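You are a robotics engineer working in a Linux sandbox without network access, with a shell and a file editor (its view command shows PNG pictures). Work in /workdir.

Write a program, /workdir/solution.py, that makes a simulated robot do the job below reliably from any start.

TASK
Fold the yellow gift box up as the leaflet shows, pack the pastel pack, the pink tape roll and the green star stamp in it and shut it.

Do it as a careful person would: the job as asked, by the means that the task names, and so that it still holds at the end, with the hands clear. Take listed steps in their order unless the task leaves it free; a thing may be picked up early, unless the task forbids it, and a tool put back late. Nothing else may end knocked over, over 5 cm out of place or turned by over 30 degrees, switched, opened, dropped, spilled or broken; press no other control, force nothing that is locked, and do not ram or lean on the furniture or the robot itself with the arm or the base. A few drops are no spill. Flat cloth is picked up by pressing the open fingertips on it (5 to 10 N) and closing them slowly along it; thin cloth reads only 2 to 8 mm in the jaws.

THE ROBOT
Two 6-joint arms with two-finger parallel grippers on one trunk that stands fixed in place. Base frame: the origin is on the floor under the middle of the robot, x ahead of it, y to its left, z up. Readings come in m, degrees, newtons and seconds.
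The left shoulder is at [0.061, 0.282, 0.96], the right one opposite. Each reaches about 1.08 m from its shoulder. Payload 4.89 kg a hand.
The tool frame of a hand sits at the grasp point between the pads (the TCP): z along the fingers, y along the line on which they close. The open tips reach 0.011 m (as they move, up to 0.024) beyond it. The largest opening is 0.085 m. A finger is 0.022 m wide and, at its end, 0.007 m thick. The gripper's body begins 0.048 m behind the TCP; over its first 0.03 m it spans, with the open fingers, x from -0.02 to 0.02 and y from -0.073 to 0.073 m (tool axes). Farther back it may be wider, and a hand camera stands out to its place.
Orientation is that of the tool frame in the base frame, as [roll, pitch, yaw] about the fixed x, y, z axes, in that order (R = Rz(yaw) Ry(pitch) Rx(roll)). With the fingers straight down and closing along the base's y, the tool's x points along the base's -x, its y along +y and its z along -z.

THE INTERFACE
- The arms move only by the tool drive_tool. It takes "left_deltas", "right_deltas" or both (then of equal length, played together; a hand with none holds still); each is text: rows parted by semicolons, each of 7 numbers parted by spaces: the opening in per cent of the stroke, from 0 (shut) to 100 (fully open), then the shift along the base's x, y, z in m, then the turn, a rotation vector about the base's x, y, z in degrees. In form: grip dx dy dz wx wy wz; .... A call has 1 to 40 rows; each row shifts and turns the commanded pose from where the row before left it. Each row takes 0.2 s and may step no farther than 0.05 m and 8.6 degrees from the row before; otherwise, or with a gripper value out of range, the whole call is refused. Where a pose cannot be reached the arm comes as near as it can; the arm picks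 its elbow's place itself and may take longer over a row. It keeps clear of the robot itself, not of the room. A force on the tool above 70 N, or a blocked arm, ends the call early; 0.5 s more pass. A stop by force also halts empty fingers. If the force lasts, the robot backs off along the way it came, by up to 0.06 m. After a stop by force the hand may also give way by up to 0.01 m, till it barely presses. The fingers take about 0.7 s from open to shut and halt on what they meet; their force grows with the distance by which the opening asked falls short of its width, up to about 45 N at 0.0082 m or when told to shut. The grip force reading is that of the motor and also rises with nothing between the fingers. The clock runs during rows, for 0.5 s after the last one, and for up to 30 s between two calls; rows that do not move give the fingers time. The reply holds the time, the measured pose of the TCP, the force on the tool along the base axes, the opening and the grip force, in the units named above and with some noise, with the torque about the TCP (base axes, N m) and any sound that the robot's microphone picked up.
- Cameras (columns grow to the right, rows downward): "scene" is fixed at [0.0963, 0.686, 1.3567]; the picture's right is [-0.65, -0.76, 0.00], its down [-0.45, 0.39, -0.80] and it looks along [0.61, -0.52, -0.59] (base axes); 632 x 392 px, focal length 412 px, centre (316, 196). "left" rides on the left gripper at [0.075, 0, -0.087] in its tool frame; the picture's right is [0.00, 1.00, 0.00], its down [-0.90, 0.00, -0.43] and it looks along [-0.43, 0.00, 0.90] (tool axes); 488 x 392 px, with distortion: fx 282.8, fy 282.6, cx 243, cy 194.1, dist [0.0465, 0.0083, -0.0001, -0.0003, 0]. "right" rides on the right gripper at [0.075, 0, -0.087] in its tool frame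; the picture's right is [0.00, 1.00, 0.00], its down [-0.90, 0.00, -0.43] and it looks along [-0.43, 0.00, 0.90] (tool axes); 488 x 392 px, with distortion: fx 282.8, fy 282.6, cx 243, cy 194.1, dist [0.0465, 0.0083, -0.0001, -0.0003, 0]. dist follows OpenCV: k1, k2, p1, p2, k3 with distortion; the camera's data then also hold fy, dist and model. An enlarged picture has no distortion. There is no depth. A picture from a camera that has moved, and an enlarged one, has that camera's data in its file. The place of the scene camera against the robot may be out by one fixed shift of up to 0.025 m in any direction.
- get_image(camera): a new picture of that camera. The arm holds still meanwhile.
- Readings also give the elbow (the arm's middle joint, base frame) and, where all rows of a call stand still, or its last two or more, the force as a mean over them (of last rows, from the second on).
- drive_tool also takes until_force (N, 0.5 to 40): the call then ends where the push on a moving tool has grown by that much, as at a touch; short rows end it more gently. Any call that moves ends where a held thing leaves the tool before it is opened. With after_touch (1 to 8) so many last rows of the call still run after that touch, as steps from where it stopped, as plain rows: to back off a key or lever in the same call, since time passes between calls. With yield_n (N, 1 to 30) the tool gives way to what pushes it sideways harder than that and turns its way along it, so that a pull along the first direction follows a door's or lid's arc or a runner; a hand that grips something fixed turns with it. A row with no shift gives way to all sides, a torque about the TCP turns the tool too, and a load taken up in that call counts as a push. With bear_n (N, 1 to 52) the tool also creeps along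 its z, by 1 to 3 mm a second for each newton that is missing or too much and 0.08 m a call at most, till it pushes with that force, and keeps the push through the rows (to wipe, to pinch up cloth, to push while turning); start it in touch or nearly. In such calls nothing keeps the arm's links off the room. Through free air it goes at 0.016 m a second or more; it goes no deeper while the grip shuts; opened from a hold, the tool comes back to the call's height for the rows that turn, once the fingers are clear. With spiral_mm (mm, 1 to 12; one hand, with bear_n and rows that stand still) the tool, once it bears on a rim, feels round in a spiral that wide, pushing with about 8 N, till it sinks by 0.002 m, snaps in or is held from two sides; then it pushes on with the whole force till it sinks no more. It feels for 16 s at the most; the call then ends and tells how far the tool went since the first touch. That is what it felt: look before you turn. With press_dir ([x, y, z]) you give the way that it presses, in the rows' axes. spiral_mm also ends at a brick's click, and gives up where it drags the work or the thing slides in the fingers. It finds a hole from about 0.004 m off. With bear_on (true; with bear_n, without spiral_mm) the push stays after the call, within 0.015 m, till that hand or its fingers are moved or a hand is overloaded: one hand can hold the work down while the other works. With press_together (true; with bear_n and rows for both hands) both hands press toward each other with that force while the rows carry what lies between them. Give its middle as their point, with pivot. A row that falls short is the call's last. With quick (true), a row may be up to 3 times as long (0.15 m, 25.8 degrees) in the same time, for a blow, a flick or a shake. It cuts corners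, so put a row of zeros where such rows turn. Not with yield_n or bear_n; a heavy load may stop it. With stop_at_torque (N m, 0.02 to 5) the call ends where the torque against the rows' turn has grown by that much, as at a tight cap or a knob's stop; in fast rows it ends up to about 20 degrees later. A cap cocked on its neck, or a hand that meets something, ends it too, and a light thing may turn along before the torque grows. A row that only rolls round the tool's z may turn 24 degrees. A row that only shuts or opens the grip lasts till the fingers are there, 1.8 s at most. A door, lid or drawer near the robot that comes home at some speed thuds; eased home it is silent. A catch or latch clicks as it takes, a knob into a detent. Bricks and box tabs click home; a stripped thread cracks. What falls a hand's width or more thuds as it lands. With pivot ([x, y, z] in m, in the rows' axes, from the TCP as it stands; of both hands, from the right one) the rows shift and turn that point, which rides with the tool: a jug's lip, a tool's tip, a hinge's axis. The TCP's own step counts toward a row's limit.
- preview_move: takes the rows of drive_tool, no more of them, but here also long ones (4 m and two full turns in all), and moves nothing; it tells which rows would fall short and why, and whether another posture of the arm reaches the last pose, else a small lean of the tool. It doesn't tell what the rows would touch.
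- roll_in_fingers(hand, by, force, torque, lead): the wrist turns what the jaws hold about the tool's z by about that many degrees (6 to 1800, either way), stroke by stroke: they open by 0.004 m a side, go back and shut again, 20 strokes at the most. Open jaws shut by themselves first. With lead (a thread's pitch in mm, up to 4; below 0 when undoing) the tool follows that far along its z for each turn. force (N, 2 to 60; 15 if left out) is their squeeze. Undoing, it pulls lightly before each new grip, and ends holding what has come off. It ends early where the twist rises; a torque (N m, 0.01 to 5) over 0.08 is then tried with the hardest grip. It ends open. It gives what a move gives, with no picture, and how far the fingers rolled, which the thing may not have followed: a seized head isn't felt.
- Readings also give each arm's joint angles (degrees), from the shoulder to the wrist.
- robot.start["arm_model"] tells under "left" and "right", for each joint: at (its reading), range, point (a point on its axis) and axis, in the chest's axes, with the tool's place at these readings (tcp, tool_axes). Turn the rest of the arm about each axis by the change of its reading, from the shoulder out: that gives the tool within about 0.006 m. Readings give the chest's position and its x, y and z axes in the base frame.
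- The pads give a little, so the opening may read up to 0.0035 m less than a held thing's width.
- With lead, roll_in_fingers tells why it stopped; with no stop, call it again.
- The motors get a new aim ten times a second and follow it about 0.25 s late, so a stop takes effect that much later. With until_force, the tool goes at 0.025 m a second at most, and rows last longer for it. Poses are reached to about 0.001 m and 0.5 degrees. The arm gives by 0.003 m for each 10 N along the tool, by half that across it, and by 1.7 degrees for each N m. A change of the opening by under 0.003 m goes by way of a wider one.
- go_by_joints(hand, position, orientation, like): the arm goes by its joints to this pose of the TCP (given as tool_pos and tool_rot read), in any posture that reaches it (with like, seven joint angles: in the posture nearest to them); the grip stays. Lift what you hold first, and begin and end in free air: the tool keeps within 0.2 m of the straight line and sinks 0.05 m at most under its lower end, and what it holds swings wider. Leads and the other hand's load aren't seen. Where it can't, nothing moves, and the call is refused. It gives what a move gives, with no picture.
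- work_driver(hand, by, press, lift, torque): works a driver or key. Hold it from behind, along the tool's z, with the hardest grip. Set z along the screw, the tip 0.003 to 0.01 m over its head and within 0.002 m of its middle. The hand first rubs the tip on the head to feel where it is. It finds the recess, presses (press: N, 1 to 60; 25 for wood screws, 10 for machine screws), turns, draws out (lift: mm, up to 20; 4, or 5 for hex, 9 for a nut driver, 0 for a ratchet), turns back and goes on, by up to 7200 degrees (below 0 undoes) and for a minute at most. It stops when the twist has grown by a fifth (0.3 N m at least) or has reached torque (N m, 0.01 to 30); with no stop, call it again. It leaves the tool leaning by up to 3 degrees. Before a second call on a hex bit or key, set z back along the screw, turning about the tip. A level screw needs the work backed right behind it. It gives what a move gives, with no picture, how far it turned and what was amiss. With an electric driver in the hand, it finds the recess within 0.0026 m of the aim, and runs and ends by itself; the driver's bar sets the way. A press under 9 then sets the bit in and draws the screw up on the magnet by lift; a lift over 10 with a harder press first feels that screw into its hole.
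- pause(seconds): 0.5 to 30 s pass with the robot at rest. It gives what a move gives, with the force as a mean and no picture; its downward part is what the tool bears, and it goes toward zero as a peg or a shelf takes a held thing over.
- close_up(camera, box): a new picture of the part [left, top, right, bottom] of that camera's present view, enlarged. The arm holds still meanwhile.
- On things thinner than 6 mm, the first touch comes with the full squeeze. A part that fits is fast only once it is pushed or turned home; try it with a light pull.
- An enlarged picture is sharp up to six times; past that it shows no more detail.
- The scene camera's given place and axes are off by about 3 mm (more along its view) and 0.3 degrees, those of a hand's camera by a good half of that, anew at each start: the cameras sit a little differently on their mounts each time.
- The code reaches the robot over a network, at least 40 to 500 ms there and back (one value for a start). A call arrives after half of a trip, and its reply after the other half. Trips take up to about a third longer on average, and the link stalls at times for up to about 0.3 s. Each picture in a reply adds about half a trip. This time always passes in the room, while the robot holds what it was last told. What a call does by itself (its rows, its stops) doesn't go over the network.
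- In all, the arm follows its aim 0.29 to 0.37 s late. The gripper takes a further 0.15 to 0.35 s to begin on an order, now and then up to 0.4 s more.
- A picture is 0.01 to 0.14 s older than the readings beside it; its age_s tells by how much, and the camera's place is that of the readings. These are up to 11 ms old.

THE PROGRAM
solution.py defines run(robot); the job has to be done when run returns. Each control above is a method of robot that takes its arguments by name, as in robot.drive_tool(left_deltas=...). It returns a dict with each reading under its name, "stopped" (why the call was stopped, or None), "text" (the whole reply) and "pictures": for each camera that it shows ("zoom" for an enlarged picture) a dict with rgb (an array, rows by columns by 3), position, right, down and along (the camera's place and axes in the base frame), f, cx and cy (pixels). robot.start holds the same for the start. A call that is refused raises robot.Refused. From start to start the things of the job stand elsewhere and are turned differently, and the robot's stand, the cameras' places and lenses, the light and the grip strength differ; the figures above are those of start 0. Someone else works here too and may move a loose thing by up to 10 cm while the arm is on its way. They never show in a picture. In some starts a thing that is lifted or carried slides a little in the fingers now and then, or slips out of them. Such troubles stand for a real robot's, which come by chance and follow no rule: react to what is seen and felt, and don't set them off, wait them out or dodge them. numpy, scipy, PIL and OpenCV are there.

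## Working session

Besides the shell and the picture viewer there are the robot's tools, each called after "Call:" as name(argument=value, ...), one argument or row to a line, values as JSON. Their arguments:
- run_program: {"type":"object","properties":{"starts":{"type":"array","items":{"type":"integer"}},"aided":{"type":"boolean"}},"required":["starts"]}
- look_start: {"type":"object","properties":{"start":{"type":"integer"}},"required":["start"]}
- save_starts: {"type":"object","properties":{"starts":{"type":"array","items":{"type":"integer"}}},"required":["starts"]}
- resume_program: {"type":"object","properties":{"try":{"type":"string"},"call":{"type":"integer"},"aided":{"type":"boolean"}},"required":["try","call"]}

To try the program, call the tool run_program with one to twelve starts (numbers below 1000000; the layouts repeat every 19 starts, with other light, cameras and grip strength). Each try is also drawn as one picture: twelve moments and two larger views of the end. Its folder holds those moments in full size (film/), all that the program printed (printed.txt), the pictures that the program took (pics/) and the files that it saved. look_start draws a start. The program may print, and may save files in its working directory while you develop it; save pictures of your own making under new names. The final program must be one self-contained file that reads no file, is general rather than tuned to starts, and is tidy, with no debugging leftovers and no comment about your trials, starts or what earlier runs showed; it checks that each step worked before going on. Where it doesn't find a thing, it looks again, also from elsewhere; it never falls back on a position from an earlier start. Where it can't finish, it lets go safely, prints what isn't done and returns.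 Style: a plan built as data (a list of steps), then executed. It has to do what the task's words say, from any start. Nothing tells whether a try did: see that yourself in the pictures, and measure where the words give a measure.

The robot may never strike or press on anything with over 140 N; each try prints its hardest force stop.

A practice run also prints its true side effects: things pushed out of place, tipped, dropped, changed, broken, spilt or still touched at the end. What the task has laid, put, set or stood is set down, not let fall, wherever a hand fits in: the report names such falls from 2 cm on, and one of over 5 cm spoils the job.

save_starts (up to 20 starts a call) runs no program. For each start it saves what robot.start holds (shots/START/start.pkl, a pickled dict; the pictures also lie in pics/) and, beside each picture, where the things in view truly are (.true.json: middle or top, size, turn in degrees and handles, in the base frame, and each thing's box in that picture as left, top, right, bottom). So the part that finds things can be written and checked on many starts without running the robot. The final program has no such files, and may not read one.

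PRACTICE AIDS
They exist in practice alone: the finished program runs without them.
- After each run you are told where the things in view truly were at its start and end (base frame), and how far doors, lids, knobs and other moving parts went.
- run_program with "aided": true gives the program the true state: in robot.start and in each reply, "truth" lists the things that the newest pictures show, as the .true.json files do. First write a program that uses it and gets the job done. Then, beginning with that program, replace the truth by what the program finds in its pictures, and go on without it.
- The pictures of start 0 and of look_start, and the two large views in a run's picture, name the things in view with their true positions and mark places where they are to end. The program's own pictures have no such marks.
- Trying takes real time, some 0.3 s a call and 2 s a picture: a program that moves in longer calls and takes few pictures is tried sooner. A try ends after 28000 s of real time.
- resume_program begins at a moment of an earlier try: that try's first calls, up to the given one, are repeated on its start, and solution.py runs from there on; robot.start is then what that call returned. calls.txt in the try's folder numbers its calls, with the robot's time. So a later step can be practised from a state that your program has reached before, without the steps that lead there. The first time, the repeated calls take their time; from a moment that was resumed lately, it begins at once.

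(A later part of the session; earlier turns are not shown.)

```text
truly, at the start (base frame, m): yellow gift box middle [0.787, 0.127, 0.741], turned -1.0 degrees; pastel pack middle [0.858, -0.157, 0.754], turned -75.0 degrees; yellow gift box inside top [0.787, 0.129, 0.743], turned -1.0 degrees; pink tape roll middle [0.772, -0.191, 0.754], turned -81.0 degrees; green star stamp middle [0.704, -0.163, 0.755], turned -93.0 degrees; yellow gift box left side middle [0.66, 0.129, 0.741], turned to 0.0 degrees (shut 90.0, open 0.0); yellow gift box left back ear middle [0.662, 0.251, 0.741], turned to 0.0 degrees (shut 90.0, open 0.0); yellow face cloth middle [0.791, -0.52, 0.755]; yellow gift box left front ear middle [0.658, 0.007, 0.741], turned to -0.0 degrees (shut 90.0, open 0.0); wooden board middle [0.794, -0.167, 0.745], turned -81.0 degrees; yellow gift box left lid wing middle [0.674, 0.372, 0.741], turned to 0.0 degrees (shut 90.0, open 0.0); yellow gift box back wall middle [0.789, 0.249, 0.741], turned to -0.0 degrees (shut 90.0, open 0.0); yellow gift box front wall middle [0.785, 0.005, 0.741], turned to -0.0 degrees (shut 90.0, open 0.0); yellow gift box wall top middle [0.784, -0.024, 0.741], turned to -0.0 degrees (shut 90.0, open 0.0); yellow gift box inner wall middle [0.783, -0.052, 0.741], turned to -0.0 degrees (shut 90.0, open 0.0); blue face cloth middle [0.754, -0.695, 0.755]
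truly, at the end (base frame, m): yellow gift box wall top middle [0.738, 0.089, 0.793], turned to 83.8 degrees (shut 90.0, open 0.0); yellow gift box lid flap middle [0.736, 0.097, 0.774], turned to 87.9 degrees (shut 90.0, open 0.0); yellow gift box front wall middle [0.739, 0.086, 0.767], turned to 89.5 degrees (shut 90.0, open 0.0); yellow gift box inner wall middle [0.737, 0.093, 0.768], turned to 95.4 degrees (shut 90.0, open 0.0); yellow gift box left front ear middle [0.667, 0.073, 0.767], turned to 89.6 degrees (shut 90.0, open 0.0); yellow gift box lid middle [0.716, 0.187, 0.794], turned to 91.7 degrees (shut 90.0, open 0.0); yellow gift box left lid wing middle [0.624, 0.163, 0.774], turned to 94.9 degrees (shut 90.0, open 0.0); yellow gift box right lid wing middle [0.81, 0.205, 0.774], turned to 94.2 degrees (shut 90.0, open 0.0); yellow gift box left side middle [0.618, 0.158, 0.767], turned to 89.7 degrees (shut 90.0, open 0.0); yellow gift box right side middle [0.817, 0.203, 0.767], turned to 89.5 degrees (shut 90.0, open 0.0); yellow gift box back wall middle [0.696, 0.276, 0.767], turned to 87.5 degrees (shut 90.0, open 0.0); wooden board middle [0.794, -0.167, 0.745], turned -81.0 degrees; leaflet middle [1.11, 0.176, 0.873], turned -104.0 degrees
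truly, parts that move: yellow gift box left side turns from 90 (shut) to 0 (open) degrees: 0 at the start, 0 to 152.6 on the way, 89.7 at the end; yellow gift box left back ear turns from 90 (shut) to 0 (open) degrees: 0 at the start, -51.3 to 159.3 on the way, 90.1 at the end; yellow gift box left front ear turns from 90 (shut) to 0 (open) degrees: -0 at the start, -51.3 to 153.6 on the way, 89.6 at the end; yellow gift box left lid wing turns from 90 (shut) to 0 (open) degrees: 0 at the start, -0.1 to 162.4 on the way, 94.9 at the end; yellow gift box back wall turns from 90 (shut) to 0 (open) degrees: -0 at the start, -0 to 90.6 on the way, 87.5 at the end; yellow gift box front wall turns from 90 (shut) to 0 (open) degrees: -0 at the start, -0.1 to 90.6 on the way, 89.5 at the end; yellow gift box wall top turns from 90 (shut) to 0 (open) degrees: -0 at the start, -0 to 97.3 on the way, 83.8 at the end; yellow gift box inner wall turns from 90 (shut) to 0 (open) degrees: -0 at the start, -0 to 106.8 on the way, 95.4 at the end
The box is folded, packed and shut.

start 129: the program ran to its end; ended at 605 s after 239 calls; force stops 0; side effects: none; picture: runs/057_start129/film.png
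truly, at the start (base frame, m): yellow gift box middle [0.816, 0.216, 0.741], turned 2.0 degrees; pastel pack middle [0.841, -0.188, 0.754], turned -38.0 degrees; yellow gift box inside top [0.816, 0.218, 0.743], turned 2.0 degrees; pink tape roll middle [0.793, -0.267, 0.754], turned -44.0 degrees; green star stamp middle [0.722, -0.286, 0.755], turned -56.0 degrees; wooden board middle [0.796, -0.235, 0.745], turned -44.0 degrees; yellow gift box left back ear middle [0.684, 0.333, 0.741], turned to 0.0 degrees (shut 90.0, open 0.0); yellow face cloth middle [0.741, -0.47, 0.755]; yellow gift box left side middle [0.689, 0.212, 0.741], turned to 0.0 degrees (shut 90.0, open 0.0); yellow gift box left lid wing middle [0.69, 0.455, 0.741], turned to 0.0 degrees (shut 90.0, open 0.0); yellow gift box left front ear middle [0.693, 0.089, 0.741], turned to -0.0 degrees (shut 90.0, open 0.0); yellow gift box back wall middle [0.811, 0.338, 0.741], turned to -0.0 degrees (shut 90.0, open 0.0); yellow gift box lid middle [0.807, 0.455, 0.741], turned to 0.0 degrees (shut 90.0, open 0.0); yellow gift box inner wall middle [0.822, 0.037, 0.741], turned to 0.0 degrees (shut 90.0, open 0.0); red sock middle [0.967, -0.38, 0.744]; yellow gift box front wall middle [0.82, 0.094, 0.741], turned to -0.0 degrees (shut 90.0, open 0.0)
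truly, at the end (base frame, m): yellow gift box middle [0.714, 0.182, 0.741], turned 12.0 degrees; yellow gift box wall top middle [0.733, 0.09, 0.793], turned to 84.7 degrees (shut 90.0, open 0.0); yellow gift box lid flap middle [0.732, 0.098, 0.774], turned to 87.9 degrees (shut 90.0, open 0.0); yellow gift box front wall middle [0.734, 0.087, 0.767], turned to 89.5 degrees (shut 90.0, open 0.0); yellow gift box inner wall middle [0.733, 0.094, 0.768], turned to 94.4 degrees (shut 90.0, open 0.0); yellow gift box lid middle [0.712, 0.189, 0.794], turned to 91.8 degrees (shut 90.0, open 0.0); yellow gift box left lid wing middle [0.621, 0.165, 0.774], turned to 97.5 degrees (shut 90.0, open 0.0); yellow gift box right lid wing middle [0.806, 0.205, 0.774], turned to 94.2 degrees (shut 90.0, open 0.0); yellow gift box left side middle [0.614, 0.16, 0.767], turned to 89.8 degrees (shut 90.0, open 0.0); yellow gift box right side middle [0.813, 0.203, 0.767], turned to 89.5 degrees (shut 90.0, open 0.0); yellow gift box back wall middle [0.693, 0.277, 0.767], turned to 87.5 degrees (shut 90.0, open 0.0); wooden board middle [0.796, -0.235, 0.745], turned -44.0 degrees; leaflet middle [1.067, 0.217, 0.873], turned -91.0 degrees
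truly, parts that move: yellow gift box left back ear turns from 90 (shut) to 0 (open) degrees: 0 at the start, -48.9 to 156.9 on the way, 90.4 at the end; yellow gift box left side turns from 90 (shut) to 0 (open) degrees: 0 at the start, 0 to 152 on the way, 89.8 at the end; yellow gift box left lid wing turns from 90 (shut) to 0 (open) degrees: 0 at the start, -0.4 to 165.6 on the way, 97.5 at the end; yellow gift box left front ear turns from 90 (shut) to 0 (open) degrees: -0 at the start, -48.9 to 152.3 on the way, 89.6 at the end; yellow gift box back wall turns from 90 (shut) to 0 (open) degrees: -0 at the start, -2.6 to 90.6 on the way, 87.5 at the end; yellow gift box lid turns from 90 (shut) to 0 (open) degrees: 0 at the start, -1.4 to 91.8 on the way, 91.8 at the end; yellow gift box inner wall turns from 90 (shut) to 0 (open) degrees: 0 at the start, 0 to 109.5 on the way, 94.4 at the end; yellow gift box front wall turns from 90 (shut) to 0 (open) degrees: -0 at the start, -0.1 to 90.6 on the way, 89.5 at the end
The box is folded, packed and shut.

start 130: the program ran to its end; ended at 608 s after 238 calls; force stops 0; side effects: none; picture: runs/057_start130/film.png
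truly, at the start (base frame, m): yellow gift box middle [0.834, 0.148, 0.741], turned 10.0 degrees; pastel pack middle [0.875, -0.132, 0.754], turned -77.0 degrees; yellow gift box inside top [0.833, 0.149, 0.743], turned 10.0 degrees; pink tape roll middle [0.789, -0.163, 0.754], turned -83.0 degrees; green star stamp middle [0.721, -0.133, 0.755], turned -95.0 degrees; yellow gift box left lid wing middle [0.676, 0.367, 0.741], turned to 0.0 degrees (shut 90.0, open 0.0); yellow gift box left back ear middle [0.688, 0.246, 0.741], turned to 0.0 degrees (shut 90.0, open 0.0); yellow gift box lid middle [0.792, 0.383, 0.741], turned to 0.0 degrees (shut 90.0, open 0.0); yellow gift box back wall middle [0.813, 0.268, 0.741], turned to -0.0 degrees (shut 90.0, open 0.0); yellow gift box left side middle [0.708, 0.126, 0.741], turned to 0.0 degrees (shut 90.0, open 0.0); yellow face cloth middle [0.791, -0.47, 0.755]; wooden board middle [0.811, -0.14, 0.745], turned -83.0 degrees; yellow gift box lid flap middle [0.773, 0.494, 0.741], turned to 0.0 degrees (shut 90.0, open 0.0); yellow gift box right lid wing middle [0.907, 0.407, 0.741], turned to 0.0 degrees (shut 90.0, open 0.0); yellow gift box right back ear middle [0.938, 0.289, 0.741], turned to 0.0 degrees (shut 90.0, open 0.0); yellow gift box left front ear middle [0.729, 0.005, 0.741], turned to -0.0 degrees (shut 90.0, open 0.0)
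truly, at the end (base frame, m): yellow gift box wall top middle [0.735, 0.083, 0.793], turned to 86.7 degrees (shut 90.0, open 0.0); yellow gift box lid flap middle [0.734, 0.091, 0.773], turned to 87.8 degrees (shut 90.0, open 0.0); yellow gift box front wall middle [0.736, 0.08, 0.767], turned to 89.4 degrees (shut 90.0, open 0.0); yellow gift box inner wall middle [0.734, 0.087, 0.768], turned to 92.5 degrees (shut 90.0, open 0.0); yellow gift box lid middle [0.716, 0.182, 0.793], turned to 91.8 degrees (shut 90.0, open 0.0); yellow gift box right lid wing middle [0.809, 0.196, 0.774], turned to 98.8 degrees (shut 90.0, open 0.0); yellow gift box left lid wing middle [0.624, 0.16, 0.774], turned to 97.7 degrees (shut 90.0, open 0.0); yellow gift box right side middle [0.817, 0.194, 0.767], turned to 89.6 degrees (shut 90.0, open 0.0); yellow gift box left side middle [0.618, 0.156, 0.767], turned to 89.8 degrees (shut 90.0, open 0.0); yellow gift box back wall middle [0.699, 0.271, 0.767], turned to 87.6 degrees (shut 90.0, open 0.0); wooden board middle [0.811, -0.14, 0.745], turned -83.0 degrees; leaflet middle [1.112, 0.201, 0.873], turned -88.0 degrees
truly, parts that move: yellow gift box left lid wing turns from 90 (shut) to 0 (open) degrees: 0 at the start, -0.3 to 166.3 on the way, 97.7 at the end; yellow gift box left back ear turns from 90 (shut) to 0 (open) degrees: 0 at the start, -54.8 to 155.1 on the way, 90.3 at the end; yellow gift box lid turns from 90 (shut) to 0 (open) degrees: 0 at the start, -1.4 to 91.8 on the way, 91.8 at the end; yellow gift box back wall turns from 90 (shut) to 0 (open) degrees: -0 at the start, -0.2 to 90.6 on the way, 87.6 at the end; yellow gift box left side turns from 90 (shut) to 0 (open) degrees: 0 at the start, 0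 to 153.6 on the way, 89.8 at the end; yellow gift box lid flap turns from 90 (shut) to 0 (open) degrees: 0 at the start, -8.8 to 134.5 on the way, 87.8 at the end; yellow gift box right lid wing turns from 90 (shut) to 0 (open) degrees: 0 at the start, 0 to 168.8 on the way, 98.8 at the end; yellow gift box right back ear turns from 90 (shut) to 0 (open) degrees: 0 at the start, -32.3 to 161.7 on the way, 93.4 at the end
The box is folded, packed and shut.
```

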